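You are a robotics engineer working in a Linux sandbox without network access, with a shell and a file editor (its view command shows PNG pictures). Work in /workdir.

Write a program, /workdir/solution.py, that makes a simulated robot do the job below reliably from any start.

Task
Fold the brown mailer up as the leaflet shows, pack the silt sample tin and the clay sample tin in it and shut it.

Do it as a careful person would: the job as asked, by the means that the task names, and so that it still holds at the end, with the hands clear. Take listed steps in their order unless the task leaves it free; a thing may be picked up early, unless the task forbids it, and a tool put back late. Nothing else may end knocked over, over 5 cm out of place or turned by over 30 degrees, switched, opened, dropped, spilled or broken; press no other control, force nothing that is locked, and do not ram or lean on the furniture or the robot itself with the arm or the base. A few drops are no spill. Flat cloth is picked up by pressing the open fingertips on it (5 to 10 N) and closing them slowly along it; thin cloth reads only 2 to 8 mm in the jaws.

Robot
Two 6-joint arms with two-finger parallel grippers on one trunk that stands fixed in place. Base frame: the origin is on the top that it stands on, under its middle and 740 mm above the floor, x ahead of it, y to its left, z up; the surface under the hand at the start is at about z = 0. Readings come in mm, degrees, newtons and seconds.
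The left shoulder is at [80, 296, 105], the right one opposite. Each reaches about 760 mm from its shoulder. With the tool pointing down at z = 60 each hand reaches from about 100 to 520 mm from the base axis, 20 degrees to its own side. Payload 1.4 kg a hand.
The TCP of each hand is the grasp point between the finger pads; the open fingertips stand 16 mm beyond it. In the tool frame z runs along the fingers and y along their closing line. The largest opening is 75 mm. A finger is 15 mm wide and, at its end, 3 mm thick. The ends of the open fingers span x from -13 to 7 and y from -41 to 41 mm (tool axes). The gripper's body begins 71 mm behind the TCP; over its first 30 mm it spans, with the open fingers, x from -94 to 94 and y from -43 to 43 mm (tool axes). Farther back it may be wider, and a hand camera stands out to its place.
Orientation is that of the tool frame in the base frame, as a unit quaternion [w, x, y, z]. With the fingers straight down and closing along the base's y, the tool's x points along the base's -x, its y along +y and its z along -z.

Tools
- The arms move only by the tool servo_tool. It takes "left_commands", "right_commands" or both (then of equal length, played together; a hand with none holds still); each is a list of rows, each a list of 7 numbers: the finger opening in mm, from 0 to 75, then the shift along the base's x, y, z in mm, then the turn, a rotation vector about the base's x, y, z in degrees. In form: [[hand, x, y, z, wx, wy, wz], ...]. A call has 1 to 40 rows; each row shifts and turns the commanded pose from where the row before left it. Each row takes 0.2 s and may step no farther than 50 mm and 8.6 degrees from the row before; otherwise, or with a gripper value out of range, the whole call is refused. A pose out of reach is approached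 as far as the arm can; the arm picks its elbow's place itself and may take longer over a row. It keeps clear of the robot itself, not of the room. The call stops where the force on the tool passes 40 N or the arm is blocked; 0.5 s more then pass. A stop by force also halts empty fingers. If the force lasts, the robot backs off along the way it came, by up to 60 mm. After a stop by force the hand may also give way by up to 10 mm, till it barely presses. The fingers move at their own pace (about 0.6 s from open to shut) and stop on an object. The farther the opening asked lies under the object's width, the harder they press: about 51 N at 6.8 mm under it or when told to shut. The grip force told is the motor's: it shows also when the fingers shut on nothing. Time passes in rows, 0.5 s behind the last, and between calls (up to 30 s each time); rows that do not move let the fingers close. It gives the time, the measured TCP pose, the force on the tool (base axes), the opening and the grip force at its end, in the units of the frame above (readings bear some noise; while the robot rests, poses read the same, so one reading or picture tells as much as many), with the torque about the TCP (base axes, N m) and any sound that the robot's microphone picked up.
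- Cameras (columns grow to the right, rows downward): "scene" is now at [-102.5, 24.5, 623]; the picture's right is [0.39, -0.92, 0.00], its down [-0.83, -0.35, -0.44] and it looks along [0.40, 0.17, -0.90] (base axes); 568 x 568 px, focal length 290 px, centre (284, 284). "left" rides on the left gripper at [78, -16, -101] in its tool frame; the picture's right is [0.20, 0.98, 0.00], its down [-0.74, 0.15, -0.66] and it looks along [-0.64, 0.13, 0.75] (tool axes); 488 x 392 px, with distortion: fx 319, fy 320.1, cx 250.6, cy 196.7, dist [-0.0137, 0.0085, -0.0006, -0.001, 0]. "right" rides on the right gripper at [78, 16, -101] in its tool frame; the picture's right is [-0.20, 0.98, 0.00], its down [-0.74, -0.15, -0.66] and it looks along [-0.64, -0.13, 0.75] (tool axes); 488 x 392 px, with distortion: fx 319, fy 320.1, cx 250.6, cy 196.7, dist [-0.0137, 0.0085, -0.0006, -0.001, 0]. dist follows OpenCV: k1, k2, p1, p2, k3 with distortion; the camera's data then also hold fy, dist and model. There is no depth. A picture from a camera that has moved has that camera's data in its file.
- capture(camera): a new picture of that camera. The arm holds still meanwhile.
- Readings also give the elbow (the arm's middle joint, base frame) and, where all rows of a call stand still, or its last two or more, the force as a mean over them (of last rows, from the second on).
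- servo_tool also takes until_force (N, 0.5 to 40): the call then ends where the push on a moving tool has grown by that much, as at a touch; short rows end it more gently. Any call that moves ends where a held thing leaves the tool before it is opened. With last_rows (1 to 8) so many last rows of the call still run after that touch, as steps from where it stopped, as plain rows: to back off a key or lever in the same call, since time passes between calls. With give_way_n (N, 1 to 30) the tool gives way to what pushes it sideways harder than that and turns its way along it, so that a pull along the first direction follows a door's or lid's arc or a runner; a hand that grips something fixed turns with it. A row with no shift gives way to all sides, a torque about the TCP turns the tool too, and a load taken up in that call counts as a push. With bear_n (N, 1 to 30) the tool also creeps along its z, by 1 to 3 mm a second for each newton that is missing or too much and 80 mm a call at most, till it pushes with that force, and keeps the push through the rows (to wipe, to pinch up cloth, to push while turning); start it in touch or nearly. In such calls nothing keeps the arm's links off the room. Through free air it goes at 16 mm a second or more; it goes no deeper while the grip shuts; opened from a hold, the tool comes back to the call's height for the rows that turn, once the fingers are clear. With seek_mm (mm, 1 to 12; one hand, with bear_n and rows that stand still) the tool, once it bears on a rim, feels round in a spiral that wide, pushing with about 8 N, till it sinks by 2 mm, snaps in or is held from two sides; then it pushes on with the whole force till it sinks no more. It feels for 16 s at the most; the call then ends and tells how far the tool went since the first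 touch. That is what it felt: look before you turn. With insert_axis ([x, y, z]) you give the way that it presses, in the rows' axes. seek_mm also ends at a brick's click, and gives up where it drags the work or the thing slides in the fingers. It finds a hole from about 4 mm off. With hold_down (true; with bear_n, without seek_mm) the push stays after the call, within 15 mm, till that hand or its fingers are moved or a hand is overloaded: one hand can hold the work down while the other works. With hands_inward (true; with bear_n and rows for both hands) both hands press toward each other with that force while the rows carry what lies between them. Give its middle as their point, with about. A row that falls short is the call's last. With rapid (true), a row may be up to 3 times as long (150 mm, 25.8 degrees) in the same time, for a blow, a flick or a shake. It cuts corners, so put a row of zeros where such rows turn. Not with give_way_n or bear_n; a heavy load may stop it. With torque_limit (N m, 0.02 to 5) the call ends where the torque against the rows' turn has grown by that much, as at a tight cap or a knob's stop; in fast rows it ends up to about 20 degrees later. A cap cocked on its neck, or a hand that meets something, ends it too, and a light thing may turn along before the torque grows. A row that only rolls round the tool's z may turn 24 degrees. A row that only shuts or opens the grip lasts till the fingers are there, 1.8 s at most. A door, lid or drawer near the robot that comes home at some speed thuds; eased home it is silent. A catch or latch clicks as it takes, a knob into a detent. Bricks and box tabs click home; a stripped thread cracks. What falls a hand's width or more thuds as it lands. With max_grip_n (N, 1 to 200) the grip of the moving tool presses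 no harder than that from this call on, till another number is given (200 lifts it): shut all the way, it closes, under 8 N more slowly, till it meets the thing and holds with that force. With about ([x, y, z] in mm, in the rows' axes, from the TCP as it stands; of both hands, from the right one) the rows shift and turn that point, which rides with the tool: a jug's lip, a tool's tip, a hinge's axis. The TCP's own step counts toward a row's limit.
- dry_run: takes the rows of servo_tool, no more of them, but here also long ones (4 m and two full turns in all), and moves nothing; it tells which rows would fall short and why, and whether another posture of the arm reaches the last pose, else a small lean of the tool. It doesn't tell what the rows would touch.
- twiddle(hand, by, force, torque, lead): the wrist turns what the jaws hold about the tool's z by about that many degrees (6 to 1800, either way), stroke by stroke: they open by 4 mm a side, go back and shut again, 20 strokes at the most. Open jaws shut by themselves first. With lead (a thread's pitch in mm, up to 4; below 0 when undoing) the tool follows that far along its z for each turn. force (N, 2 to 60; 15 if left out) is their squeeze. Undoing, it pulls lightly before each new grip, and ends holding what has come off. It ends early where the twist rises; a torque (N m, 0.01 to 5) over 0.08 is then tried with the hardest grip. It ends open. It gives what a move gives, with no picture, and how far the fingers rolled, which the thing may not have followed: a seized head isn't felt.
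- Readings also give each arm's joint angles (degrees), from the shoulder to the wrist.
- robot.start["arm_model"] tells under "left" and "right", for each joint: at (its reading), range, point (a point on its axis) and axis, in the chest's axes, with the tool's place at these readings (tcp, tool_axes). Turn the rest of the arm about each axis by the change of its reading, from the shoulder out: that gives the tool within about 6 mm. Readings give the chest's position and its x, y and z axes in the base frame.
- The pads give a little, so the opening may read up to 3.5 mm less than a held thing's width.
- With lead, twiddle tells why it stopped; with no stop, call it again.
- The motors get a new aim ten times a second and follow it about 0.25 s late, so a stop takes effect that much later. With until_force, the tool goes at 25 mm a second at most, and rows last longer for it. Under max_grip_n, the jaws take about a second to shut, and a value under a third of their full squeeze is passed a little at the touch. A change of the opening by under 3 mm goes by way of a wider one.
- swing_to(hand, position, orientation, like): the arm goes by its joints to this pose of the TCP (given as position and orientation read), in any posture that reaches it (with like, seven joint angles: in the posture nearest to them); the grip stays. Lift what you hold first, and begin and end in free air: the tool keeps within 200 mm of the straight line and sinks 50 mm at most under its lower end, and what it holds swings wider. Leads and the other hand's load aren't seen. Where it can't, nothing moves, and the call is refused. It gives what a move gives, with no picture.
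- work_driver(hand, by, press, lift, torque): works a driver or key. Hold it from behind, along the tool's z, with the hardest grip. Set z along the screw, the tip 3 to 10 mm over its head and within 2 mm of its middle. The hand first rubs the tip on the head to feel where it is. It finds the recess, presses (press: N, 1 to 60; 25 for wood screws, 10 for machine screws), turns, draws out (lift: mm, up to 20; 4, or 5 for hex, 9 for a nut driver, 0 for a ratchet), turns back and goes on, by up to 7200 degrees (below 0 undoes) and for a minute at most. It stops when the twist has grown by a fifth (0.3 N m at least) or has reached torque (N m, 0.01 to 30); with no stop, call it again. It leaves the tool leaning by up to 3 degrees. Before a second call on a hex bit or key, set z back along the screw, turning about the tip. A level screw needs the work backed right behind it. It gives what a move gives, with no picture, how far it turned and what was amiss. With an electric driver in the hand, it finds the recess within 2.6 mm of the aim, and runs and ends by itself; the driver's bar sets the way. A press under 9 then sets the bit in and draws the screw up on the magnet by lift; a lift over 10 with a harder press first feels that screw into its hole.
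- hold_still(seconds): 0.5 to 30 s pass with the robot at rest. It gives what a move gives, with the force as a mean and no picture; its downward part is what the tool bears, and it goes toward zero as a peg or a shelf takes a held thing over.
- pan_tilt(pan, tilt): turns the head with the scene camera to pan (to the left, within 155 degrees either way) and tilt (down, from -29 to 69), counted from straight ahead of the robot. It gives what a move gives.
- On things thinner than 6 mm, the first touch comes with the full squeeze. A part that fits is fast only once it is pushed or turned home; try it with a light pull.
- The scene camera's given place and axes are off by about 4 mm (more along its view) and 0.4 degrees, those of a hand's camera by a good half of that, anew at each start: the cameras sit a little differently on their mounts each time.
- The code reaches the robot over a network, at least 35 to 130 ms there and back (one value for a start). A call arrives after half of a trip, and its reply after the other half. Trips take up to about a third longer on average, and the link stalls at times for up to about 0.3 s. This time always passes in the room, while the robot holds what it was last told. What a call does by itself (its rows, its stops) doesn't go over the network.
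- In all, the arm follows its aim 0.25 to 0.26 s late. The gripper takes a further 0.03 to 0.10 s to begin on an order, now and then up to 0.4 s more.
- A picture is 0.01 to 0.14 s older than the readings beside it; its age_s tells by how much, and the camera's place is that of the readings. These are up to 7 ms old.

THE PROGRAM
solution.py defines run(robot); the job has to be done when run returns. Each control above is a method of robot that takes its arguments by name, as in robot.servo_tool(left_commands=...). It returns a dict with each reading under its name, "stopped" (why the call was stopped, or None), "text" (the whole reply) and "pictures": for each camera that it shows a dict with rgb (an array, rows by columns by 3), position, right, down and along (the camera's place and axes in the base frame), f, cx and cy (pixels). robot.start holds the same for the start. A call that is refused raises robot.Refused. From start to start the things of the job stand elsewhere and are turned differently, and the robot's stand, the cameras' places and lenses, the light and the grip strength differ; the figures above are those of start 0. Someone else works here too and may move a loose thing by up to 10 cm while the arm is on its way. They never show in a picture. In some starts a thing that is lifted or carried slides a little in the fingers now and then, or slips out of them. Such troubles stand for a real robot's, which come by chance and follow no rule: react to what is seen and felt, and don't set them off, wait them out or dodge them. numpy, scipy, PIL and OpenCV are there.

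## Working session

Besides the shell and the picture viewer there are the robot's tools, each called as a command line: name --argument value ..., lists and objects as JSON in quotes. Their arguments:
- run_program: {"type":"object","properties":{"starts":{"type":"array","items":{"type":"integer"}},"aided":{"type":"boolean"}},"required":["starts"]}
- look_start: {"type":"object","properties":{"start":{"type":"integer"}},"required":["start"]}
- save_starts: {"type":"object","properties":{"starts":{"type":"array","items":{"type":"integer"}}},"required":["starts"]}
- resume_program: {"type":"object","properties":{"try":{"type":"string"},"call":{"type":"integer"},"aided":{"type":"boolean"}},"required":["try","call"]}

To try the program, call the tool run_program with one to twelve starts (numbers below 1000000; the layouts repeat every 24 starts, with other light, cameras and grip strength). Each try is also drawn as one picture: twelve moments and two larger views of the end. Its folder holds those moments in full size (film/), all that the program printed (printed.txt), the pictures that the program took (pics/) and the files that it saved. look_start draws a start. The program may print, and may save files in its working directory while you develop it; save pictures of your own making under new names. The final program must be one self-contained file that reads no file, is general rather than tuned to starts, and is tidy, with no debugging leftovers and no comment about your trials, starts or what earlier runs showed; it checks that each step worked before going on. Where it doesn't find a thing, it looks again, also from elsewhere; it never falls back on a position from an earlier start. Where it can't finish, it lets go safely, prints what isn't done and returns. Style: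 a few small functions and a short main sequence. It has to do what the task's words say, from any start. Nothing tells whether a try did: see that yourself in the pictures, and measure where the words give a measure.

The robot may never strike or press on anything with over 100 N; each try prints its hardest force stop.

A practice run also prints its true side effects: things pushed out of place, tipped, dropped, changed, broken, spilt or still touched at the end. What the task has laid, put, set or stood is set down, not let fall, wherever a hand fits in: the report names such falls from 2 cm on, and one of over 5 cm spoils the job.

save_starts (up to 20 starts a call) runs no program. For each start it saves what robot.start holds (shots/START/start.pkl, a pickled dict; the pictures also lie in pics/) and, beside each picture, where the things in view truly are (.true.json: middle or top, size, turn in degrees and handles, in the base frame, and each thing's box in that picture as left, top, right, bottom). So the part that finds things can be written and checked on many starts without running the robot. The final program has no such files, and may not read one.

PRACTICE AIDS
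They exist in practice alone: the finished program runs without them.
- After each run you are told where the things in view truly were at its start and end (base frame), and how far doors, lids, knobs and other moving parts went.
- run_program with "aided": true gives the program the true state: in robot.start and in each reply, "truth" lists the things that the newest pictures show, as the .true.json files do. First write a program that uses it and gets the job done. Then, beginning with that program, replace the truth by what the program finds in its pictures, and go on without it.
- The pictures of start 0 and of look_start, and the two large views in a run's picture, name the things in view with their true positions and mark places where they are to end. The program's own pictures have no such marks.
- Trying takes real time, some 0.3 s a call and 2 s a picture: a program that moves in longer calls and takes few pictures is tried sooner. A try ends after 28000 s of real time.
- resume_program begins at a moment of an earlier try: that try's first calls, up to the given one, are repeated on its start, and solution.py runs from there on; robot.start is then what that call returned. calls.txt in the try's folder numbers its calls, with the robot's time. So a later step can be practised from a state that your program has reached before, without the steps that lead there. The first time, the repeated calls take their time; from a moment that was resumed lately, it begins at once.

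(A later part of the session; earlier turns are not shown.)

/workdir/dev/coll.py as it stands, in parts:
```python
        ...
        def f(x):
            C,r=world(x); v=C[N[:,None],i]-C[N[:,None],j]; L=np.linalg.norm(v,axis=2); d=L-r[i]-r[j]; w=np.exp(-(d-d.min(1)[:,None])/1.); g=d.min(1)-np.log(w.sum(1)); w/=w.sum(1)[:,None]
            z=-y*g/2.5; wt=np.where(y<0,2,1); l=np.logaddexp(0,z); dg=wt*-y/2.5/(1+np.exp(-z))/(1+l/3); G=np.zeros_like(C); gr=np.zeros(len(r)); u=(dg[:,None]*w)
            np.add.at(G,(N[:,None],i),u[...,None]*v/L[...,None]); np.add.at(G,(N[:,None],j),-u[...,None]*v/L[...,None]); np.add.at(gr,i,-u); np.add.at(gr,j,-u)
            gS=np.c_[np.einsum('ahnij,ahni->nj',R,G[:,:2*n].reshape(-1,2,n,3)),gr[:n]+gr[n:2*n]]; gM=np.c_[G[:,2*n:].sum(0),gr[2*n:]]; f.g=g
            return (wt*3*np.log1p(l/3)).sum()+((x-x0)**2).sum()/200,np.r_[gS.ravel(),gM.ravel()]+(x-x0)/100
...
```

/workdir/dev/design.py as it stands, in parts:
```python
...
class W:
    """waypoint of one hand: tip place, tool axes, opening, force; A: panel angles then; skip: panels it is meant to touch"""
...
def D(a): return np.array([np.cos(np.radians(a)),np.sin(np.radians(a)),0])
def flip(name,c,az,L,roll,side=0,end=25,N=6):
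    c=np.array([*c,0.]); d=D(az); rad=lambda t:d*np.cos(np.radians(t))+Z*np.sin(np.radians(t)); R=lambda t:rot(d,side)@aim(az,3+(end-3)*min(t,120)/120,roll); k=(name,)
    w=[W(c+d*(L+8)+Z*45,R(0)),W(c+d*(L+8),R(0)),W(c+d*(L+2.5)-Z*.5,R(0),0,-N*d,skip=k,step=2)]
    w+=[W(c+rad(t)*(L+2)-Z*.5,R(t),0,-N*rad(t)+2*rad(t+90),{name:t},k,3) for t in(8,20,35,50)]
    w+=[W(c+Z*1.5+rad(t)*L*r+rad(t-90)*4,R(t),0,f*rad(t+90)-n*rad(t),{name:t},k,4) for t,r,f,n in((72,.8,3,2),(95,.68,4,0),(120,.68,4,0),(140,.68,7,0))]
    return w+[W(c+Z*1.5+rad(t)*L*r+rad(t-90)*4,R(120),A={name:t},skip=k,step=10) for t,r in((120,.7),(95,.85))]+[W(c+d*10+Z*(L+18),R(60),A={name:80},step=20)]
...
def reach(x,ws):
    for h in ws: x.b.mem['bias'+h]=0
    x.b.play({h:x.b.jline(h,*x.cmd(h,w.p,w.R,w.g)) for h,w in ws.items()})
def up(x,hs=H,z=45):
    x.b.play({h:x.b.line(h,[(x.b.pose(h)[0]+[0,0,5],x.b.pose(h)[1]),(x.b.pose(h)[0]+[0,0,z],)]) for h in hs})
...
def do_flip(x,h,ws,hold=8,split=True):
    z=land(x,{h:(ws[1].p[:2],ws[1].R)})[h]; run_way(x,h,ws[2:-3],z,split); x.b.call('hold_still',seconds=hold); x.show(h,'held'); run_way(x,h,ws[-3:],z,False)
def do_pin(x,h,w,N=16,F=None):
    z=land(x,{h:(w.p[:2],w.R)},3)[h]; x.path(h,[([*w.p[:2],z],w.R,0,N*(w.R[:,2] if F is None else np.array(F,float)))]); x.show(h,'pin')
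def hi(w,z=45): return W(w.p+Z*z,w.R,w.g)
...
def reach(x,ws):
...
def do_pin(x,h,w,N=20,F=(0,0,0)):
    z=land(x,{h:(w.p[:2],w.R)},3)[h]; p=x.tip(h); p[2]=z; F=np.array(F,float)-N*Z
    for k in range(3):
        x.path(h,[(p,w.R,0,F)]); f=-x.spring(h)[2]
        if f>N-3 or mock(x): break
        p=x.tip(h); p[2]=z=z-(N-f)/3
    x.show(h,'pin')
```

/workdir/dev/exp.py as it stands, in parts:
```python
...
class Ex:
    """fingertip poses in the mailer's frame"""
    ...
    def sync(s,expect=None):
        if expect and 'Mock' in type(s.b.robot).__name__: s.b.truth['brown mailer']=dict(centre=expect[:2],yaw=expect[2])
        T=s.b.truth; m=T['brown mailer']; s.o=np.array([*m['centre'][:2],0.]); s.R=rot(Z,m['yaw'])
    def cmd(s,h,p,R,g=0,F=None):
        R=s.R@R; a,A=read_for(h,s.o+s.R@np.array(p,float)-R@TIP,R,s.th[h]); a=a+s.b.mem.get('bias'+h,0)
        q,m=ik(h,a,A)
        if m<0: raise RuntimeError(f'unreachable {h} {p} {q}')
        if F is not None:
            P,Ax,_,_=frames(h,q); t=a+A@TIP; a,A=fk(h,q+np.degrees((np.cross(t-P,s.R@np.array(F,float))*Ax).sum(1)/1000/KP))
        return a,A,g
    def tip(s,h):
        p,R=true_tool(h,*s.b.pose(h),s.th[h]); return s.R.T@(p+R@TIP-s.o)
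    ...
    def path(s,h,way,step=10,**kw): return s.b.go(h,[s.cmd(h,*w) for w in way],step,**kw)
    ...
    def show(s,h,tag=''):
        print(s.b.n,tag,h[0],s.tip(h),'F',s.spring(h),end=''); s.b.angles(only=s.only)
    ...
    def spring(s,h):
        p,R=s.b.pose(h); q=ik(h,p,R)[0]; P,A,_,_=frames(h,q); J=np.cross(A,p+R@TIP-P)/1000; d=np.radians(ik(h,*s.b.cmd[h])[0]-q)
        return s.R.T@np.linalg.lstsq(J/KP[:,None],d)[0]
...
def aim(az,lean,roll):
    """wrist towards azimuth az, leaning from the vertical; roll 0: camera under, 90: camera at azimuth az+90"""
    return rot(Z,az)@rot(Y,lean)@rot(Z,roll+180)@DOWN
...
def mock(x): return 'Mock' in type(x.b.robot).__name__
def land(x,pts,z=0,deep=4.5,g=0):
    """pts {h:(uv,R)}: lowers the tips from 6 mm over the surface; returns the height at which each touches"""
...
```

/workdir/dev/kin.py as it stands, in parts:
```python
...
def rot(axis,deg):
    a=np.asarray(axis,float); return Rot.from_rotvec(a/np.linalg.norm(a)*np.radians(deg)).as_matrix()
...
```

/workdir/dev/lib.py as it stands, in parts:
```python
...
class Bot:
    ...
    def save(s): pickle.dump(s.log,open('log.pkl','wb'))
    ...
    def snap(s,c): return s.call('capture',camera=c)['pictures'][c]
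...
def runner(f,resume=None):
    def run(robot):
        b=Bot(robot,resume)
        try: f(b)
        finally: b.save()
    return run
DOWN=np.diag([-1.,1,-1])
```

resume_program --try "028_start18" --call 13 --aided true

```text
start 18: the program ran to its end; ended at 135 s after 61 calls; force stops 0; side effects: mailer lid is still touched; picture: runs/030_start18/film.png
truly, at the start (base frame, mm): brown mailer middle [149.0, 2.0, 2.0], turned -61.0 degrees; silt sample tin middle [273.0, 283.0, 12.0], turned -64.0 degrees; brown mailer inside top [152.0, 4.0, 3.0], turned -61.0 degrees; clay sample tin middle [274.0, -199.0, 12.0], turned -17.0 degrees; brown mailer tuck flap middle [357.0, 117.0, 2.0], turned to -0.0 degrees (shut 90.0, open 0.0); brown mailer left lid wing middle [244.0, 165.0, 2.0], turned to 0.0 degrees (shut 90.0, open 0.0); brown mailer right inner wall middle [234.0, -153.0, 2.0], turned to 0.0 degrees (shut 90.0, open 0.0); brown mailer lid middle [290.0, 80.0, 2.0], turned to -0.0 degrees (shut 90.0, open 0.0); brown mailer right wall top middle [220.0, -126.0, 2.0], turned to 0.0 degrees (shut 90.0, open 0.0); mailer leaflet middle [522.0, 22.0, 133.0], turned -93.0 degrees; brown mailer right back ear middle [271.0, -54.0, 2.0], turned to 0.0 degrees (shut 90.0, open 0.0); brown mailer right outer wall middle [205.0, -99.0, 2.0], turned to -0.0 degrees (shut 90.0, open 0.0); brown mailer left back ear middle [167.0, 136.0, 2.0], turned to 0.0 degrees (shut 90.0, open 0.0); brown mailer right lid wing middle [338.0, -5.0, 2.0], turned to 0.0 degrees (shut 90.0, open 0.0); brown mailer back wall middle [220.0, 42.0, 2.0], turned to -0.0 degrees (shut 90.0, open 0.0); brown mailer right front ear middle [131.0, -131.0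, 2.0], turned to -0.0 degrees (shut 90.0, open 0.0)
truly, at the end (base frame, mm): brown mailer middle [98.0, 5.0, 2.0], turned -81.0 degrees; silt sample tin middle [273.0, 283.0, 12.0], turned -64.0 degrees; brown mailer inside top [102.0, 5.0, 3.0], turned -81.0 degrees; clay sample tin middle [274.0, -199.0, 12.0], turned -17.0 degrees; brown mailer lid middle [258.0, 29.0, 1.0], turned to 0.0 degrees (shut 90.0, open 0.0); brown mailer tuck flap middle [333.0, 41.0, 3.0], turned to 4.2 degrees (shut 90.0, open 0.0); brown mailer back wall middle [179.0, 17.0, 2.0], turned to -0.0 degrees (shut 90.0, open 0.0); brown mailer left lid wing middle [244.0, 125.0, 2.0], turned to 0.2 degrees (shut 90.0, open 0.0); brown mailer right lid wing middle [273.0, -67.0, 2.0], turned to 0.2 degrees (shut 90.0, open 0.0); brown mailer left back ear middle [161.0, 124.0, 2.0], turned to 0.1 degrees (shut 90.0, open 0.0); brown mailer right back ear middle [194.0, -90.0, 2.0], turned to 0.1 degrees (shut 90.0, open 0.0); mailer leaflet middle [522.0, 22.0, 133.0], turned -93.0 degrees; brown mailer left outer wall middle [81.0, 119.0, 2.0], turned to 0.1 degrees (shut 90.0, open 0.0); brown mailer right outer wall middle [116.0, -110.0, 2.0], turned to 0.0 degrees (shut 90.0, open 0.0); brown mailer left wall top middle [76.0, 150.0, 2.0], turned to -0.0 degrees (shut 90.0, open 0.0); brown mailer right wall top middle [121.0, -140.0, 2.0], turned to -0.1 degrees (shut 90.0, open 0.0)
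truly, parts that move: brown mailer tuck flap turns from 90 (shut) to 0 (open) degrees: -0 at the start, -0 to 17.9 on the way, 4.2 at the end; brown mailer left lid wing turns from 90 (shut) to 0 (open) degrees: 0 at the start, 0 to 0.2 on the way, 0.2 at the end; brown mailer right inner wall turns from 90 (shut) to 0 (open) degrees: 0 at the start, 0 to 0 on the way, 0 at the end; brown mailer lid turns from 90 (shut) to 0 (open) degrees: -0 at the start, -0.1 to 0.1 on the way, 0 at the end; brown mailer right wall top turns from 90 (shut) to 0 (open) degrees: 0 at the start, -0.1 to 0 on the way, -0.1 at the end; brown mailer right back ear turns from 90 (shut) to 0 (open) degrees: 0 at the start, 0 to 0.1 on the way, 0.1 at the end; brown mailer right outer wall turns from 90 (shut) to 0 (open) degrees: -0 at the start, -0 to 0.1 on the way, 0 at the end; brown mailer left back ear turns from 90 (shut) to 0 (open) degrees: 0 at the start, 0 to 0.1 on the way, 0.1 at the end
17 land 3.0 l [  1.6 146.8   2.4] F [ 2.   4.8 -9.6]  tf=0 @97,5,2 -81 t0
18 pin l [  0.8 145.8   0.5] F [  2.7   3.  -22.3]  tf=0 @98,5,2 -81 t0
21 land -0.0 r [ 10.  271.1  -0.3] F [ 1.1  0.2 -4.7]  tf=0 @98,5,2 -81 t0
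22 (0, 3, 0, 6, 3) r [  9.7 265.1  -0.4] F [ 0.5 -6.6 -4.1]  tf=0 @98,5,2 -81 t0
23  r [  9.7 261.5   4.5] F [ 0.2 -6.5  4.1]  tf=4 @98,5,2 -81 t0
24  r [ 12.6 247.9  13.1] F [-0.8 -3.2  3.7]  tf=0 @98,5,2 -81 t0
28 land 0.4 r [  9.8 270.6   0.1] F [ 0.8  0.8 -5.2]  tf=0 @98,5,2 -81 t0
29 (0, 3, 0, 10, 3) r [ 10.6 260.5   0.3] F [ 0.4 -8.9 -4.3]  tf=-0 @98,5,2 -81 t0
30  r [ 10.3 260.3   6.2] F [ 0.2 -9.8  2. ]  tf=5 @98,5,2 -81 t0
31  r [ 10.2 259.2  11.4] F [ -0.4 -10.    4.4]  tf=12 @98,5,2 -81 t0
35 land 0.3 r [ 10.  272.9  -0. ] F [ 0.7  0.3 -5.2]  tf=0 @98,5,2 -81 t0
36 (0, -3, 0, 6, 3) r [  9.1 265.5  -0.1] F [ 0.6 -6.  -3.8]  tf=0 @98,5,2 -81 t0
37  r [  8.8 261.6   4.5] F [ 0.6 -6.5  4.1]  tf=4 @98,5,2 -81 t0
38  r [  8.8 260.5  11.9] F [ 0.3 -6.9  4.8]  tf=12 @98,5,2 -81 t0
42 land 3.3 r [ 11.9 240.7   3. ] F [-0.1 -0.7 -5.2]  tf=0 @98,5,2 -81 t0
43 (60, 6, 0, 6, 0.5) r [ 10.9 229.7   4.1] F [ 0.1 -5.8 -1.9]  tf=0 @98,5,2 -81 t0
44  r [ 10.7 229.    9.6] F [ 0.  -6.1  2. ]  tf=6 @98,5,2 -81 t0
45  r [ 14.5 208.8  19.1] F [-0.5 -0.8  2.5]  tf=0 @98,5,2 -81 t0
49 land 3.9 r [  9.5 239.1   3.5] F [ 0.9  0.5 -7. ]  tf=0 @98,5,2 -81 t0
50 (60, 6, 0, 6, 3) r [  9.  230.2   3.8] F [ 1.4 -5.5 -4.5]  tf=0 @98,5,2 -81 t0
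51  r [  8.6 229.1  10.9] F [ 1.1 -5.8  0.6]  tf=8 @98,5,2 -81 t0
52  r [  8.8 227.4  18.8] F [ 0.6 -5.4  0.3]  tf=17 @98,5,2 -81 t0
56 land 3.7 r [ 10.5 240.7   3.3] F [ 0.9 -0.3 -6. ]  tf=3 @98,5,2 -81 t0
57 (60, 6, 0, 10, 3) r [  9.5 228.    3.8] F [ 1.4 -9.7 -5.3]  tf=3 @98,5,2 -81 t0
58  r [  9.6 227.4  10.8] F [ 0.5 -9.5 -0.6]  tf=11 @98,5,2 -81 t0
59  r [  9.3 226.7  15.6] F [ 0.4 -9.8  2.6]  tf=16 @98,5,2 -81 t0
63 land 7.6 r [ 10.2 239.8   7.2] F [ 0.1 -1.  -6.9]  tf=4 @98,5,2 -81 t0
64 (60, 12, 10, 6, 3) r [  9.8 230.2   8.4] F [ 0.6 -5.9 -4.8]  tf=4 @98,5,2 -81 t0
65  r [  9.3 229.7  15.8] F [ 0.8 -6.  -0. ]  tf=10 @98,5,2 -81 t0
66  r [ 14.1 209.9  24.2] F [ 0.2 -0.9  3.3]  tf=4 @98,5,2 -81 t0
70 land 1.5 r [  7.6 270.2   1.1] F [ 0.5  0.6 -7. ]  tf=4 @98,5,2 -81 t0
71 (0, 3, 10, 10, 3) r [  6.6 260.5   1.4] F [ 1.1 -8.7 -4.9]  tf=4 @98,5,2 -81 t0
72  r [  6.3 259.8   8.2] F [ 1.2 -9.2  0.4]  tf=11 @98,5,2 -81 t0
73  r [  6.7 258.8  14.3] F [ 1.5 -9.7  2.1]  tf=18 @98,5,2 -81 t0
```

```bash
cd /workdir; python3 - <<'EOF'
s=open('dev/design.py').read()
s=s.replace("end=25,N=6):","end=25,N=11):").replace("3+(end-3)*min(t,120)/120","1+(end-1)*min(t,120)/120")
s=s.replace("W(c+d*(L+2.5)-Z*.5,R(0),0,-N*d,","W(c+d*(L+2.5)-Z*2.5,R(0),0,-N*d,")
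s=s.replace("-N*rad(t)+2*rad(t+90),{name:t},k,3) for t in(8,20,35,50)]","-N*f*rad(t)+3*rad(t+90),{name:t},k,3) for t,f in((8,1),(20,1),(35,.85),(50,.6))]")
open('dev/design.py','w').write(s)
EOF
cat > solution.py <<'EOF'
import sys; sys.path.insert(0,'/workdir/dev')
from design import *
def main(b):
    x=Ex(b); x.only=['tf','l','bw']
    pin=W([0,145,3],aim(-135,25,-90)); ws=flip('tf',(10,213.6),90,48.4,-90,10,8)
    reach(x,{'right':ws[0]}); reach(x,{'left':hi(pin)}); do_pin(x,'left',pin,24,(3,5,0)); do_flip(x,'right',ws); up(x,['left']); b.snap('scene'); x.sync()
    x.only=['rlw','l','llw','tf']; x.A['tf']=80
    pin=W([-10,165,3],aim(-150,25,-90)); ws=flip('rlw',(77,168),0,43,-90)
    reach(x,{'right':ws[0],'left':hi(pin)}); do_pin(x,'left',pin,22,(5,2,0)); do_flip(x,'right',ws); up(x,['left']); b.snap('scene'); x.sync(); x.A['rlw']=80
    pin=W([10,165,3],aim(-30,25,90)); ws=flip('llw',(-77,168),180,43,90)
    reach(x,{'left':ws[0],'right':hi(pin)}); do_pin(x,'right',pin,22,(-5,2,0)); do_flip(x,'left',ws,8,False); up(x,['right']); b.snap('scene'); x.sync()
run=runner(main,('028_start18',13))
EOF
python3 dev/mock.py 028_start18 13 2>&1 | tail -8
```

```text
 
mock time 97 calls 72
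```

resume_program --try "028_start18" --call 13 --aided true

```text
start 18: the program ran to its end; ended at 146 s after 57 calls; force stops 0; side effects: none; picture: runs/031_start18/film.png
truly, at the start (base frame, mm): brown mailer middle [149.0, 2.0, 2.0], turned -61.0 degrees; silt sample tin middle [273.0, 283.0, 12.0], turned -64.0 degrees; brown mailer inside top [152.0, 4.0, 3.0], turned -61.0 degrees; clay sample tin middle [274.0, -199.0, 12.0], turned -17.0 degrees; brown mailer tuck flap middle [357.0, 117.0, 2.0], turned to -0.0 degrees (shut 90.0, open 0.0); brown mailer left lid wing middle [244.0, 165.0, 2.0], turned to 0.0 degrees (shut 90.0, open 0.0); brown mailer right inner wall middle [234.0, -153.0, 2.0], turned to 0.0 degrees (shut 90.0, open 0.0); brown mailer lid middle [290.0, 80.0, 2.0], turned to -0.0 degrees (shut 90.0, open 0.0); brown mailer right wall top middle [220.0, -126.0, 2.0], turned to 0.0 degrees (shut 90.0, open 0.0); mailer leaflet middle [522.0, 22.0, 133.0], turned -93.0 degrees; brown mailer right back ear middle [271.0, -54.0, 2.0], turned to 0.0 degrees (shut 90.0, open 0.0); brown mailer right outer wall middle [205.0, -99.0, 2.0], turned to -0.0 degrees (shut 90.0, open 0.0); brown mailer left back ear middle [167.0, 136.0, 2.0], turned to 0.0 degrees (shut 90.0, open 0.0); brown mailer right lid wing middle [338.0, -5.0, 2.0], turned to 0.0 degrees (shut 90.0, open 0.0); brown mailer back wall middle [220.0, 42.0, 2.0], turned to -0.0 degrees (shut 90.0, open 0.0); brown mailer right front ear middle [131.0, -131.0, 2.0], turned to -0.0 degrees (shut 90.0, open 0.0)
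truly, at the end (base frame, mm): brown mailer middle [105.0, -7.0, 2.0], turned -80.0 degrees; silt sample tin middle [273.0, 283.0, 12.0], turned -64.0 degrees; brown mailer inside top [109.0, -7.0, 3.0], turned -80.0 degrees; clay sample tin middle [274.0, -199.0, 12.0], turned -17.0 degrees; brown mailer lid middle [264.0, 21.0, 2.0], turned to 0.0 degrees (shut 90.0, open 0.0); brown mailer left lid wing middle [248.0, 116.0, 8.0], turned to 18.7 degrees (shut 90.0, open 0.0); brown mailer back wall middle [186.0, 7.0, 2.0], turned to -0.1 degrees (shut 90.0, open 0.0); brown mailer right lid wing middle [282.0, -74.0, 5.0], turned to 9.2 degrees (shut 90.0, open 0.0); brown mailer tuck flap middle [339.0, 34.0, 2.0], turned to 1.1 degrees (shut 90.0, open 0.0); brown mailer left back ear middle [165.0, 113.0, 2.0], turned to 0.2 degrees (shut 90.0, open 0.0); brown mailer right back ear middle [203.0, -100.0, 2.0], turned to 0.1 degrees (shut 90.0, open 0.0); brown mailer left outer wall middle [85.0, 107.0, 2.0], turned to 0.1 degrees (shut 90.0, open 0.0); brown mailer left wall top middle [80.0, 137.0, 2.0], turned to -0.0 degrees (shut 90.0, open 0.0); brown mailer right outer wall middle [126.0, -122.0, 2.0], turned to 0.0 degrees (shut 90.0, open 0.0); brown mailer left inner wall middle [74.0, 167.0, 2.0], turned to -0.0 degrees (shut 90.0, open 0.0); brown mailer right wall top middle [131.0, -152.0, 2.0], turned to -0.1 degrees (shut 90.0, open 0.0)
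truly, parts that move: brown mailer tuck flap turns from 90 (shut) to 0 (open) degrees: -0 at the start, -0 to 13.2 on the way, 1.1 at the end; brown mailer left lid wing turns from 90 (shut) to 0 (open) degrees: 0 at the start, 0 to 30.8 on the way, 18.7 at the end; brown mailer right inner wall turns from 90 (shut) to 0 (open) degrees: 0 at the start, 0 to 0 on the way, 0 at the end; brown mailer lid turns from 90 (shut) to 0 (open) degrees: -0 at the start, -0.1 to 0.1 on the way, 0 at the end; brown mailer right wall top turns from 90 (shut) to 0 (open) degrees: 0 at the start, -0.1 to 0 on the way, -0.1 at the end; brown mailer right back ear turns from 90 (shut) to 0 (open) degrees: 0 at the start, 0 to 0.1 on the way, 0.1 at the end; brown mailer right outer wall turns from 90 (shut) to 0 (open) degrees: -0 at the start, -0 to 0.1 on the way, 0 at the end; brown mailer left back ear turns from 90 (shut) to 0 (open) degrees: 0 at the start, 0 to 0.2 on the way, 0.2 at the end
-81 t0
23 tf:20 r [  9.2 260.   13.3] F [  0.2 -12.6   2.9]  bw=-0 l=0 tf=13 @98,5,2 -81 t0
24 tf:35 r [ 17.1 219.6  26.3] F [-0.7 -0.1  3. ]  bw=-0 l=0 tf=1 @98,5,2 -81 t0
25 tf:50 r [ 14.5 219.7  35.8] F [0.3 0.1 2.4]  bw=-0 l=0 tf=1 @98,5,2 -81 t0
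26 tf:72 r [ 12.2 214.2  36.1] F [0.2 0.6 2. ]  bw=-0 l=0 tf=1 @98,5,2 -81 t0
27 tf:95 r [ 14.6 199.1  34.1] F [-0.3 -0.3  3. ]  bw=-0 l=0 tf=1 @98,5,2 -81 t0
28 tf:120 r [ 12.9 188.4  31.3] F [-0.3 -0.3  1.4]  bw=-0 l=0 tf=1 @98,5,2 -81 t0
29 tf:140 r [ 14.2 176.   24. ] F [-0.3 -0.5  0.5]  bw=-0 l=0 tf=1 @98,5,2 -81 t0
30 held r [ 14.3 175.7  24.1] F [-0.3 -0.5  0.4]  bw=-0 l=0 tf=1 @98,5,2 -81 t0
31  r [ 10.2 220.6  65.3] F [0.8 0.4 3.1]  bw=-0 l=0 tf=1 @98,5,2 -81 t0
37 land 2.5 l [ -6.7 167.6   2.1] F [ 2.3  2.9 -7.7]  llw=0 l=0 rlw=0 tf=1 @101,3,2 -81 t0
40 pin l [ -9.1 166.6  -2.8] F [  4.3   1.3 -20.1]  llw=0 l=0 rlw=0 tf=1 @101,3,2 -81 t0
42 land 1.7 r [128.1 166.2   1.1] F [ -0.2  -0.6 -11.3]  llw=0 l=0 rlw=0 tf=1 @101,3,2 -81 t0
43  r [123.3 165.3   1.8] F [-11.5   0.3  -3.9]  llw=0 l=0 rlw=0 tf=1 @101,3,2 -81 t0
44 rlw:8 r [122.9 165.5   7.5] F [-12.1   0.6   4.5]  llw=0 l=0 rlw=6 tf=1 @101,3,2 -81 t0
45 rlw:20 r [121.3 165.7  15.9] F [-11.8   0.9   4.1]  llw=0 l=0 rlw=17 tf=1 @101,3,2 -81 t0
46 rlw:35 r [118.5 165.9  24.2] F [-10.8   1.2   6.3]  llw=0 l=0 rlw=28 tf=1 @101,3,2 -81 t0
47 rlw:50 r [ 91.2 172.   36.4] F [0.2 0.4 4.2]  llw=0 l=0 rlw=9 tf=1 @101,3,2 -81 t0
48 rlw:72 r [ 83.4 170.1  36.3] F [0.4 0.1 2.5]  llw=0 l=0 rlw=9 tf=1 @101,3,2 -81 t0
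49 rlw:95 r [ 70.1 169.1  35.2] F [0.6 0.4 2.7]  llw=0 l=0 rlw=9 tf=1 @101,3,2 -81 t0
50 rlw:120 r [ 60.6 169.1  31.2] F [0.9 0.2 3.1]  llw=0 l=0 rlw=9 tf=1 @101,3,2 -81 t0
51 rlw:140 r [ 51.3 169.7  24.7] F [1.3 0.2 2. ]  llw=0 l=0 rlw=9 tf=1 @101,3,2 -81 t0
52 held r [ 51.  169.5  24.6] F [1.6 0.3 2.5]  llw=0 l=0 rlw=9 tf=1 @101,3,2 -81 t0
53  r [ 86.5 167.   62.8] F [1.1 0.  1.2]  llw=0 l=0 rlw=9 tf=1 @101,3,2 -81 t0
59 land 4.4 r [  5.4 167.4   3.8] F [-2.8  4.4 -9.6]  llw=0 l=0 rlw=9 tf=1 @104,6,2 -81 t0
62 pin r [  5.7 163.6   0.7] F [ -3.8   0.4 -19.6]  llw=0 l=0 rlw=9 tf=1 @104,6,2 -81 t0
64 land 0.2 l [-128.9  167.1   -0.5] F [  0.9  -1.9 -11.6]  llw=0 l=0 rlw=9 tf=1 @104,6,2 -81 t0
66  l [-109.7  161.8    5.4] F [22.9 -2.1 -3.4]  llw=6 l=0 rlw=9 tf=1 @105,-7,2 -80 t0
67 held l [-109.1  161.8    5.1] F [22.4 -1.9 -2. ]  llw=6 l=0 rlw=9 tf=1 @105,-7,2 -80 t0
68  l [-86.9 168.6  60.9] F [ 0.3 -0.6 -0.6]  llw=19 l=0 rlw=9 tf=1 @105,-7,2 -80 t0
```

```bash
cd /workdir; cat > solution.py <<'EOF'
import sys; sys.path.insert(0,'/workdir/dev')
from design import *
def main(b):
    x=Ex(b); x.only=['tf']; h='right'
    rad=lambda t:rot(X,t)@Y; c=np.array([10,213.6,0]); L=50.9; N=11; z=0.3
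    R=rot(Y,10)@aim(90,1,-90); b.snap(h)
    x.path(h,[(c+Y*L+Z*(z-2.5),R,0,-N*Y)],2); x.show(h); b.snap(h)
    for t in (3,6,10,14,18,22,26,30,35,40):
        x.path(h,[(c+rad(t)*L+Z*(z-.5),R,0,-N*rad(t)+3*rad(t+90))],2); x.show(h,t); b.snap(h)
        if not mock(x) and t>6 and b.truth['tuck flap']['now']<t/3: break
run=runner(main,('031_start18',20))
EOF
head -4 runs/031*/printed.txt; python3 dev/mock.py 031_start18 20 2>&1 | tail -8;  python3 -c "
import pickle
for e in pickle.load(open('runs/031_start18/log.pkl','rb'))[:9]: print(e['n'],e['name'],e['clock'] if 'clock' in e else '')"; sed -n 12,24p runs/031*/calls.txt
```

```text
17 land 2.7 l [  1.6 146.7   2.1] F [ 2.2  5.1 -9.9]  bw=-0 l=0 tf=0 @98,5,2 -81 t0
18 pin l [  0.4 145.7   0.4] F [  2.6   4.4 -22.7]  bw=-0 l=0 tf=0 @98,5,2 -81 t0
20 land 0.6 r [  9.6 270.2   0.2] F [-0.6  0.8 -6.8]  bw=-0 l=0 tf=0 @98,5,2 -81 t0
21  r [  9.5 261.7   0.2] F [ -0.1 -10.3  -4.1]  bw=-0 l=0 tf=0 @98,5,2 -81 t0
  MOCK call 30 {'table left': (6.2, 0)}
  MOCK call 32 {'table left': (6.2, 0)}
  MOCK call 34 {'table left': (6.2, 0)}
  MOCK call 36 {'table left': (6.2, 0)}
  MOCK call 38 {'table left': (6.2, 0)}
  MOCK call 40 {'table left': (6.2, 0)}
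  MOCK call 42 {'table left': (6.2, 0)} 
mock time 16 calls 43
13 start 24.9
14 servo_tool 27.1
15 servo_tool 33.0
16 servo_tool 34.2
17 servo_tool 35.6
18 servo_tool 36.6
19 servo_tool 37.8
20 servo_tool 39.1
21 servo_tool 44.3
12 24.8 s servo_tool
13 24.9 s capture
14 27.1 s servo_tool
15 33.0 s servo_tool
16 34.2 s servo_tool
17 35.6 s servo_tool
18 36.6 s servo_tool
19 37.8 s servo_tool
20 39.1 s servo_tool
21 44.3 s servo_tool
22 45.7 s servo_tool
23 47.1 s servo_tool
24 48.5 s servo_tool
```

resume_program --try "031_start18" --call 20 --aided true

```text
start 18: the program ran to its end; ended at 55 s after 21 calls; force stops 0; side effects: mailer lid is still touched; picture: runs/032_start18/film.png
truly, at the start (base frame, mm): brown mailer middle [149.0, 2.0, 2.0], turned -61.0 degrees; silt sample tin middle [273.0, 283.0, 12.0], turned -64.0 degrees; brown mailer inside top [152.0, 4.0, 3.0], turned -61.0 degrees; clay sample tin middle [274.0, -199.0, 12.0], turned -17.0 degrees; brown mailer tuck flap middle [357.0, 117.0, 2.0], turned to -0.0 degrees (shut 90.0, open 0.0); brown mailer left lid wing middle [244.0, 165.0, 2.0], turned to 0.0 degrees (shut 90.0, open 0.0); brown mailer right inner wall middle [234.0, -153.0, 2.0], turned to 0.0 degrees (shut 90.0, open 0.0); brown mailer lid middle [290.0, 80.0, 2.0], turned to -0.0 degrees (shut 90.0, open 0.0); brown mailer right wall top middle [220.0, -126.0, 2.0], turned to 0.0 degrees (shut 90.0, open 0.0); mailer leaflet middle [522.0, 22.0, 133.0], turned -93.0 degrees; brown mailer right back ear middle [271.0, -54.0, 2.0], turned to 0.0 degrees (shut 90.0, open 0.0); brown mailer right outer wall middle [205.0, -99.0, 2.0], turned to -0.0 degrees (shut 90.0, open 0.0); brown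 mailer left back ear middle [167.0, 136.0, 2.0], turned to 0.0 degrees (shut 90.0, open 0.0); brown mailer right lid wing middle [338.0, -5.0, 2.0], turned to 0.0 degrees (shut 90.0, open 0.0); brown mailer back wall middle [220.0, 42.0, 2.0], turned to -0.0 degrees (shut 90.0, open 0.0); brown mailer right front ear middle [131.0, -131.0, 2.0], turned to -0.0 degrees (shut 90.0, open 0.0)
truly, at the end (base frame, mm): brown mailer middle [98.0, 5.0, 2.0], turned -81.0 degrees; silt sample tin middle [273.0, 283.0, 12.0], turned -64.0 degrees; brown mailer inside top [102.0, 6.0, 3.0], turned -81.0 degrees; clay sample tin middle [274.0, -199.0, 12.0], turned -17.0 degrees; brown mailer lid middle [258.0, 30.0, 1.0], turned to 0.0 degrees (shut 90.0, open 0.0); brown mailer tuck flap middle [333.0, 41.0, 4.0], turned to 4.9 degrees (shut 90.0, open 0.0); brown mailer back wall middle [179.0, 17.0, 2.0], turned to -0.0 degrees (shut 90.0, open 0.0); brown mailer left lid wing middle [244.0, 125.0, 2.0], turned to 0.1 degrees (shut 90.0, open 0.0); brown mailer right lid wing middle [273.0, -66.0, 2.0], turned to 0.1 degrees (shut 90.0, open 0.0); brown mailer left back ear middle [161.0, 124.0, 2.0], turned to 0.1 degrees (shut 90.0, open 0.0); brown mailer right back ear middle [194.0, -90.0, 2.0], turned to 0.1 degrees (shut 90.0, open 0.0); brown mailer left outer wall middle [80.0, 120.0, 2.0], turned to 0.2 degrees (shut 90.0, open 0.0); brown mailer right outer wall middle [116.0, -110.0, 2.0], turned to 0.0 degrees (shut 90.0, open 0.0); mailer leaflet middle [522.0, 22.0, 133.0], turned -93.0 degrees; brown mailer left wall top middle [76.0, 150.0, 2.0], turned to -0.0 degrees (shut 90.0, open 0.0); brown mailer right wall top middle [120.0, -140.0, 2.0], turned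 to -0.0 degrees (shut 90.0, open 0.0)
truly, parts that move: brown mailer tuck flap turns from 90 (shut) to 0 (open) degrees: -0 at the start, -0 to 21.9 on the way, 4.9 at the end; brown mailer left lid wing turns from 90 (shut) to 0 (open) degrees: 0 at the start, 0 to 0.1 on the way, 0.1 at the end; brown mailer right inner wall turns from 90 (shut) to 0 (open) degrees: 0 at the start, 0 to 0 on the way, 0 at the end; brown mailer lid turns from 90 (shut) to 0 (open) degrees: -0 at the start, -0.1 to 0.1 on the way, 0 at the end; brown mailer right wall top turns from 90 (shut) to 0 (open) degrees: 0 at the start, 0 to 0 on the way, -0 at the end; brown mailer right back ear turns from 90 (shut) to 0 (open) degrees: 0 at the start, 0 to 0.1 on the way, 0.1 at the end; brown mailer right outer wall turns from 90 (shut) to 0 (open) degrees: -0 at the start, -0 to 0.1 on the way, 0 at the end; brown mailer left back ear turns from 90 (shut) to 0 (open) degrees: 0 at the start, 0 to 0.1 on the way, 0.1 at the end
22  r [  8.  259.8   0.5] F [ 0.5 -9.8 -5. ]  tf=0 @98,5,2 -81 t0
24 3 r [  7.9 260.    2.9] F [  0.5 -10.2   0.5]  tf=2 @98,5,2 -81 t0
26 6 r [  7.7 259.8   4.3] F [  0.6 -10.5   1.5]  tf=4 @98,5,2 -81 t0
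28 10 r [  7.7 259.5   6.8] F [  0.5 -10.6   2.1]  tf=6 @98,5,2 -81 t0
30 14 r [  7.9 259.2   9.2] F [  0.4 -10.9   2.7]  tf=8 @98,5,2 -81 t0
32 18 r [  7.8 258.6  11.2] F [  0.7 -11.5   4. ]  tf=11 @98,5,2 -81 t0
34 22 r [  7.8 257.6  15. ] F [  0.8 -11.5   2.8]  tf=15 @98,5,2 -81 t0
36 26 r [  7.7 256.7  17.4] F [  0.4 -11.6   2.8]  tf=18 @98,5,2 -81 t0
38 30 r [  7.6 255.9  20.2] F [  0.4 -11.4   2.8]  tf=22 @98,5,2 -81 t0
40 35 r [ 16.1 219.5  25.2] F [-0.4 -1.3  1.4]  tf=5 @98,5,2 -81 t0
```

```bash
cd /workdir; python3 - <<'EOF'
from PIL import Image,ImageDraw
import glob
fs=[f for f in sorted(glob.glob('runs/032*/pics/*right.png')) if '/000_' not in f]; print(fs)
ims=[Image.open(fs[i]).convert('RGB') for i in (0,1,3,5,7,9)]
M=Image.new('RGB',(1200,640))
for k,im in enumerate(ims): M.paste(im.crop((215,150,295,214)).rotate(180).resize((400,320),Image.BICUBIC),(400*(k%3),320*(k//3)))
M.save('/tmp/m.png')
EOF
```

```text
['runs/032_start18/pics/030_right.png', 'runs/032_start18/pics/033_right.png', 'runs/032_start18/pics/035_right.png', 'runs/032_start18/pics/037_right.png', 'runs/032_start18/pics/039_right.png', 'runs/032_start18/pics/041_right.png', 'runs/032_start18/pics/044_right.png', 'runs/032_start18/pics/046_right.png', 'runs/032_start18/pics/048_right.png', 'runs/032_start18/pics/050_right.png', 'runs/032_start18/pics/052_right.png']
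```

View /tmp/m.png

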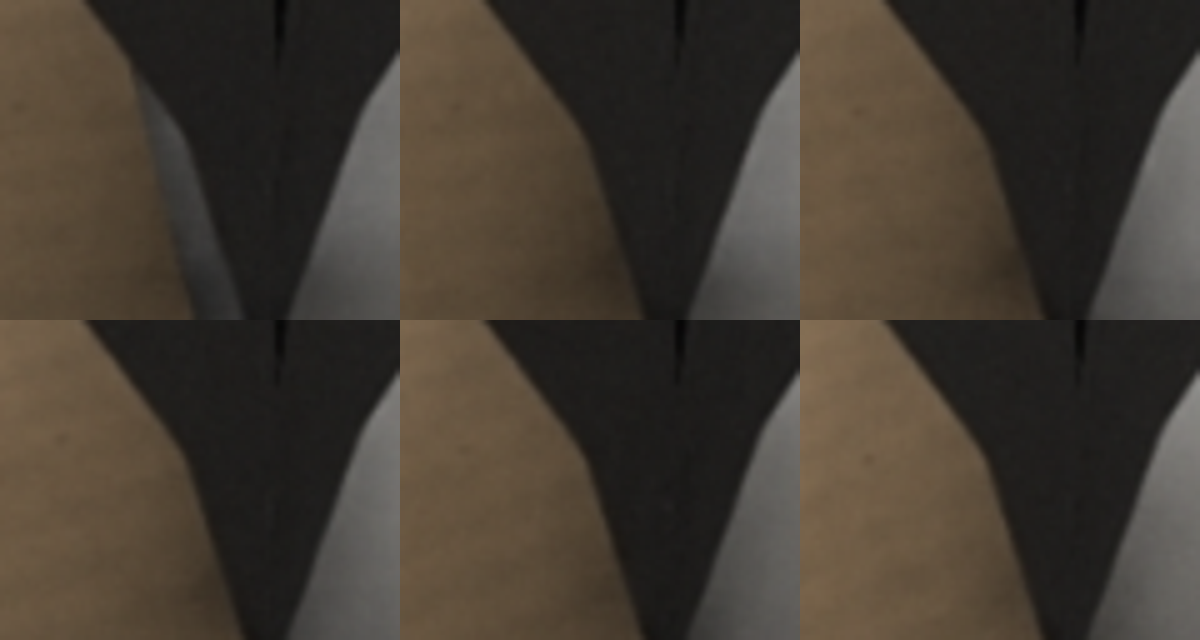

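```bash
cd /workdir; python3 - <<'EOF'
s=open('dev/lib.py').read()
s=s.replace("        try: f(b)\n        finally: b.save()","        try: f(b)\n        except RuntimeError as e: print('MOCK FAIL',e,[l.lineno for l in __import__('traceback').extract_tb(e.__traceback__)])\n        finally:\n            b.save(); robot.pan_tilt(pan=150,tilt=-20)")
open('dev/lib.py','w').write(s)
EOF
cat > solution.py <<'EOF'
import sys; sys.path.insert(0,'/workdir/dev')
from design import *
import io,contextlib
def main(b):
    x=Ex(b); x.only=['tf']; h='right'
    rad=lambda t:rot(X,t)@Y; c=np.array([10,213.6,0])
    for g,lean,roll in ((0,1,-90),(0,-8,-90),(0,9,-90),(60,6,-90),(0,1,-60),(0,1,-120)):
        R=rot(Y,8)@aim(90,lean,roll); off=-R[:,1]*np.sign(R[1,1])*g/2; L=48.4+(1 if g else 2.5 if roll==-90 else 4); out=[]
        for N in (4,6,8,10):
            with contextlib.redirect_stdout(io.StringIO()):
                x.path(h,[(x.tip(h)*[1,1,0]+Z*(14+off[2]),b.cmd[h][1] if 0 else R,g),(c+Y*(L+5)+Z*12+off,R,g)],15); z=land(x,{h:((c+Y*(L+5)+off)[:2],R)},off[2],g=g)[h]-off[2]
            x.path(h,[(c+Y*L+Z*(z-2.5)+off,R,g,-11*Y)],3); t0=x.tip(h)
            x.path(h,[(c+Y*L+Z*(z-1.5)+off,R,g,-N*Y)]+[(c+rad(t)*L+Z*(z-.5)+off,R,g,-N*rad(t)+3*rad(t+90)) for t in (7,14)],2)
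            if mock(x): continue
            a=b.truth['tuck flap']['now']; t=x.tip(h); out.append(f'N{N}: {a:.1f} dz {t[2]-t0[2]-48.4*np.sin(np.radians(a)):.1f} F {x.spring(h)[1:]}')
            x.path(h,[(c+rad(4)*L+Z*z+off,R,g,-2*Y),(c+Y*(L+8)+Z*(z+8)+off,R,g)] if a>5 else [(c+Y*(L+8)+Z*(z+12)+off,R,g)],10); x.sync()
        print(g,lean,roll,'z %.1f'%z,*out)
run=runner(main,('031_start18',20))
EOF
python3 dev/mock.py 031_start18 20 2>&1 | grep -v 'table left' | tail -8
```

```text
mock time 288 calls 165
```

resume_program --try "031_start18" --call 20 --aided true

```text
start 18: the program ran to its end; ended at 185 s after 72 calls; force stops 0; side effects: mailer lid is still touched; mailer flap is still touched; picture: runs/033_start18/film.png
truly, at the start (base frame, mm): brown mailer middle [149.0, 2.0, 2.0], turned -61.0 degrees; silt sample tin middle [273.0, 283.0, 12.0], turned -64.0 degrees; brown mailer inside top [152.0, 4.0, 3.0], turned -61.0 degrees; clay sample tin middle [274.0, -199.0, 12.0], turned -17.0 degrees; brown mailer tuck flap middle [357.0, 117.0, 2.0], turned to -0.0 degrees (shut 90.0, open 0.0); brown mailer left lid wing middle [244.0, 165.0, 2.0], turned to 0.0 degrees (shut 90.0, open 0.0); brown mailer right inner wall middle [234.0, -153.0, 2.0], turned to 0.0 degrees (shut 90.0, open 0.0); brown mailer lid middle [290.0, 80.0, 2.0], turned to -0.0 degrees (shut 90.0, open 0.0); brown mailer right wall top middle [220.0, -126.0, 2.0], turned to 0.0 degrees (shut 90.0, open 0.0); mailer leaflet middle [522.0, 22.0, 133.0], turned -93.0 degrees; brown mailer right back ear middle [271.0, -54.0, 2.0], turned to 0.0 degrees (shut 90.0, open 0.0); brown mailer right outer wall middle [205.0, -99.0, 2.0], turned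 to -0.0 degrees (shut 90.0, open 0.0); brown mailer left back ear middle [167.0, 136.0, 2.0], turned to 0.0 degrees (shut 90.0, open 0.0); brown mailer right lid wing middle [338.0, -5.0, 2.0], turned to 0.0 degrees (shut 90.0, open 0.0); brown mailer back wall middle [220.0, 42.0, 2.0], turned to -0.0 degrees (shut 90.0, open 0.0); brown mailer right front ear middle [131.0, -131.0, 2.0], turned to -0.0 degrees (shut 90.0, open 0.0)
truly, at the end (base frame, mm): brown mailer middle [98.0, 4.0, 2.0], turned -81.0 degrees; silt sample tin middle [273.0, 283.0, 12.0], turned -64.0 degrees; brown mailer inside top [102.0, 5.0, 3.0], turned -81.0 degrees; clay sample tin middle [274.0, -199.0, 12.0], turned -17.0 degrees; brown mailer lid middle [258.0, 29.0, 1.0], turned to 0.1 degrees (shut 90.0, open 0.0); brown mailer tuck flap middle [333.0, 41.0, 4.0], turned to 6.5 degrees (shut 90.0, open 0.0); brown mailer back wall middle [179.0, 17.0, 2.0], turned to -0.0 degrees (shut 90.0, open 0.0); brown mailer left lid wing middle [244.0, 125.0, 2.0], turned to 0.3 degrees (shut 90.0, open 0.0); brown mailer right lid wing middle [274.0, -67.0, 2.0], turned to 0.2 degrees (shut 90.0, open 0.0); brown mailer left back ear middle [161.0, 124.0, 2.0], turned to 0.1 degrees (shut 90.0, open 0.0); mailer leaflet middle [522.0, 22.0, 133.0], turned -93.0 degrees; brown mailer front wall middle [18.0, -8.0, 2.0], turned to 0.0 degrees (shut 90.0, open 0.0)
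truly, parts that move: brown mailer tuck flap turns from 90 (shut) to 0 (open) degrees: -0 at the start, -0 to 11 on the way, 6.5 at the end; brown mailer left lid wing turns from 90 (shut) to 0 (open) degrees: 0 at the start, 0 to 0.3 on the way, 0.3 at the end; brown mailer right inner wall turns from 90 (shut) to 0 (open) degrees: 0 at the start, 0 to 0 on the way, 0 at the end; brown mailer lid turns from 90 (shut) to 0 (open) degrees: -0 at the start, -0 to 0.1 on the way, 0.1 at the end; brown mailer right wall top turns from 90 (shut) to 0 (open) degrees: 0 at the start, -0.1 to 0 on the way, -0 at the end; brown mailer right back ear turns from 90 (shut) to 0 (open) degrees: 0 at the start, 0 to 0.1 on the way, 0.1 at the end; brown mailer right outer wall turns from 90 (shut) to 0 (open) degrees: -0 at the start, -0 to 0.1 on the way, 0 at the end; brown mailer left back ear turns from 90 (shut) to 0 (open) degrees: 0 at the start, 0 to 0.1 on the way, 0.1 at the end
0 1 -90 z 1.0 N4: 0.4 dz 9.1 F [-1.6  4.5] N6: 10.3 dz 1.1 F [-5.9  3.1] N8: 10.2 dz 0.9 F [-8.1  3.6] N10: 10.4 dz 1.0 F [-10.3   2.5]
0 -8 -90 z 0.5 N4: 1.0 dz 9.7 F [-1.4  0.9] N6: 9.8 dz 1.9 F [-6.9  3.4] N8: 8.2 dz 1.6 F [-8.7  3.6] N10: 11.0 dz 1.0 F [-10.4   0.4]
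   ! 91 None ['right hand out of reach, approached as far as the arm can: row 10 (row 10: joint 4 at its end (1 is at the shoulder); short by 4.0 mm and 0.0 degrees)']
MOCK FAIL blocked [84, 13, 25, 64, 54]
```

```bash
cd /workdir; sed -i "s/b.save(); robot.pan_tilt(pan=150,tilt=-20)/b.save()/" dev/lib.py; cat > solution.py <<'EOF'
import sys; sys.path.insert(0,'/workdir/dev')
from design import *
def trial(x,h,name,c,az,L,roll,side,N,k):
    b=x.b; c=np.array([*c,0.]); d=D(az); rad=lambda t:d*np.cos(np.radians(t))+Z*np.sin(np.radians(t)); R=lambda t:rot(d,side)@aim(az,1-k*t,roll)
    z=land(x,{h:((c+d*(L+8))[:2],R(0))})[h]; x.path(h,[(c+d*(L+2.5)+Z*(z-2.5),R(0),0,-N*d)],2); t0=x.tip(h); print(name,N,k,t0)
    for t in (8,14,20,25,30,35,40,45,50,55):
        x.path(h,[(c+rad(t)*(L+2)+Z*(z-.5),R(t),0,-N*rad(t)+3*rad(t+90))],2)
        if mock(x): continue
        a=b.truth[name]['now']; p=x.tip(h)-c-Z*(t0[2]+1.5); F=x.spring(h); print(f' {t}: {a:.1f} rad {p@rad(a):.1f} tan {p@rad(a+90):.1f} Fr {-F@rad(a):.1f} Ft {F@rad(a+90):.1f}')
        if t>10 and a<t/3: break
    x.path(h,[(x.tip(h)+d*8,R(t))]); x.path(h,[(c+d*(L+10)+Z*50,R(0))],20)
def main(b):
    x=Ex(b); x.only=['tf']; h='right'
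    pin=W([0,145,3],aim(-135,25,-90)); x.path('left',[(x.tip('left')*[1,1,0]+Z*2.7,pin.R,0,[3,8,-29])]); x.show('left')
    trial(x,h,'tuck flap',(10,213.6),90,48.4,-90,10,17,0); up(x,['left']); b.snap('scene'); x.sync()
    pin=W([-10,165,3],aim(-150,25,-90)); ws=flip('rlw',(77,168),0,43,-90)
    reach(x,{'right':ws[0],'left':hi(pin)}); do_pin(x,'left',pin,22,(5,2,0)); x.sync(); trial(x,h,'right lid wing',(77,168),0,43,-90,0,10,.6); up(x,['left']); b.snap('scene'); x.sync()
    pin=W([10,165,3],aim(-30,25,90)); ws=flip('llw',(-77,168),180,43,90)
    reach(x,{'left':ws[0],'right':hi(pin)}); do_pin(x,'right',pin,22,(-5,2,0)); x.sync(); trial(x,'left','left lid wing',(-77,168),180,43,90,0,10,0); up(x,['right']); b.snap('scene'); x.sync()
run=runner(main,('031_start18',20))
EOF
python3 dev/mock.py 031_start18 20 2>&1 | grep -v 'table left' | tail -8
```

```text
MOCK FAIL unreachable right [102.8 168.   36.4] [ 53.3  42.4  70.9  90.9 114.6  46.5] [84, 17, 7, 25, 14] 
mock time 52 calls 58
```

```bash
cd /workdir; sed -i "s/-90,0,10,.6)/-90,0,10,.35)/" solution.py; python3 dev/mock.py 031_start18 20 2>&1 | grep -v 'table left' | tail -8
```

```text
  MOCK call 59 {'both': (7.9, 1)}
  MOCK call 60 {'both': (6.6, 1)} 
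mock time 93 calls 87
```

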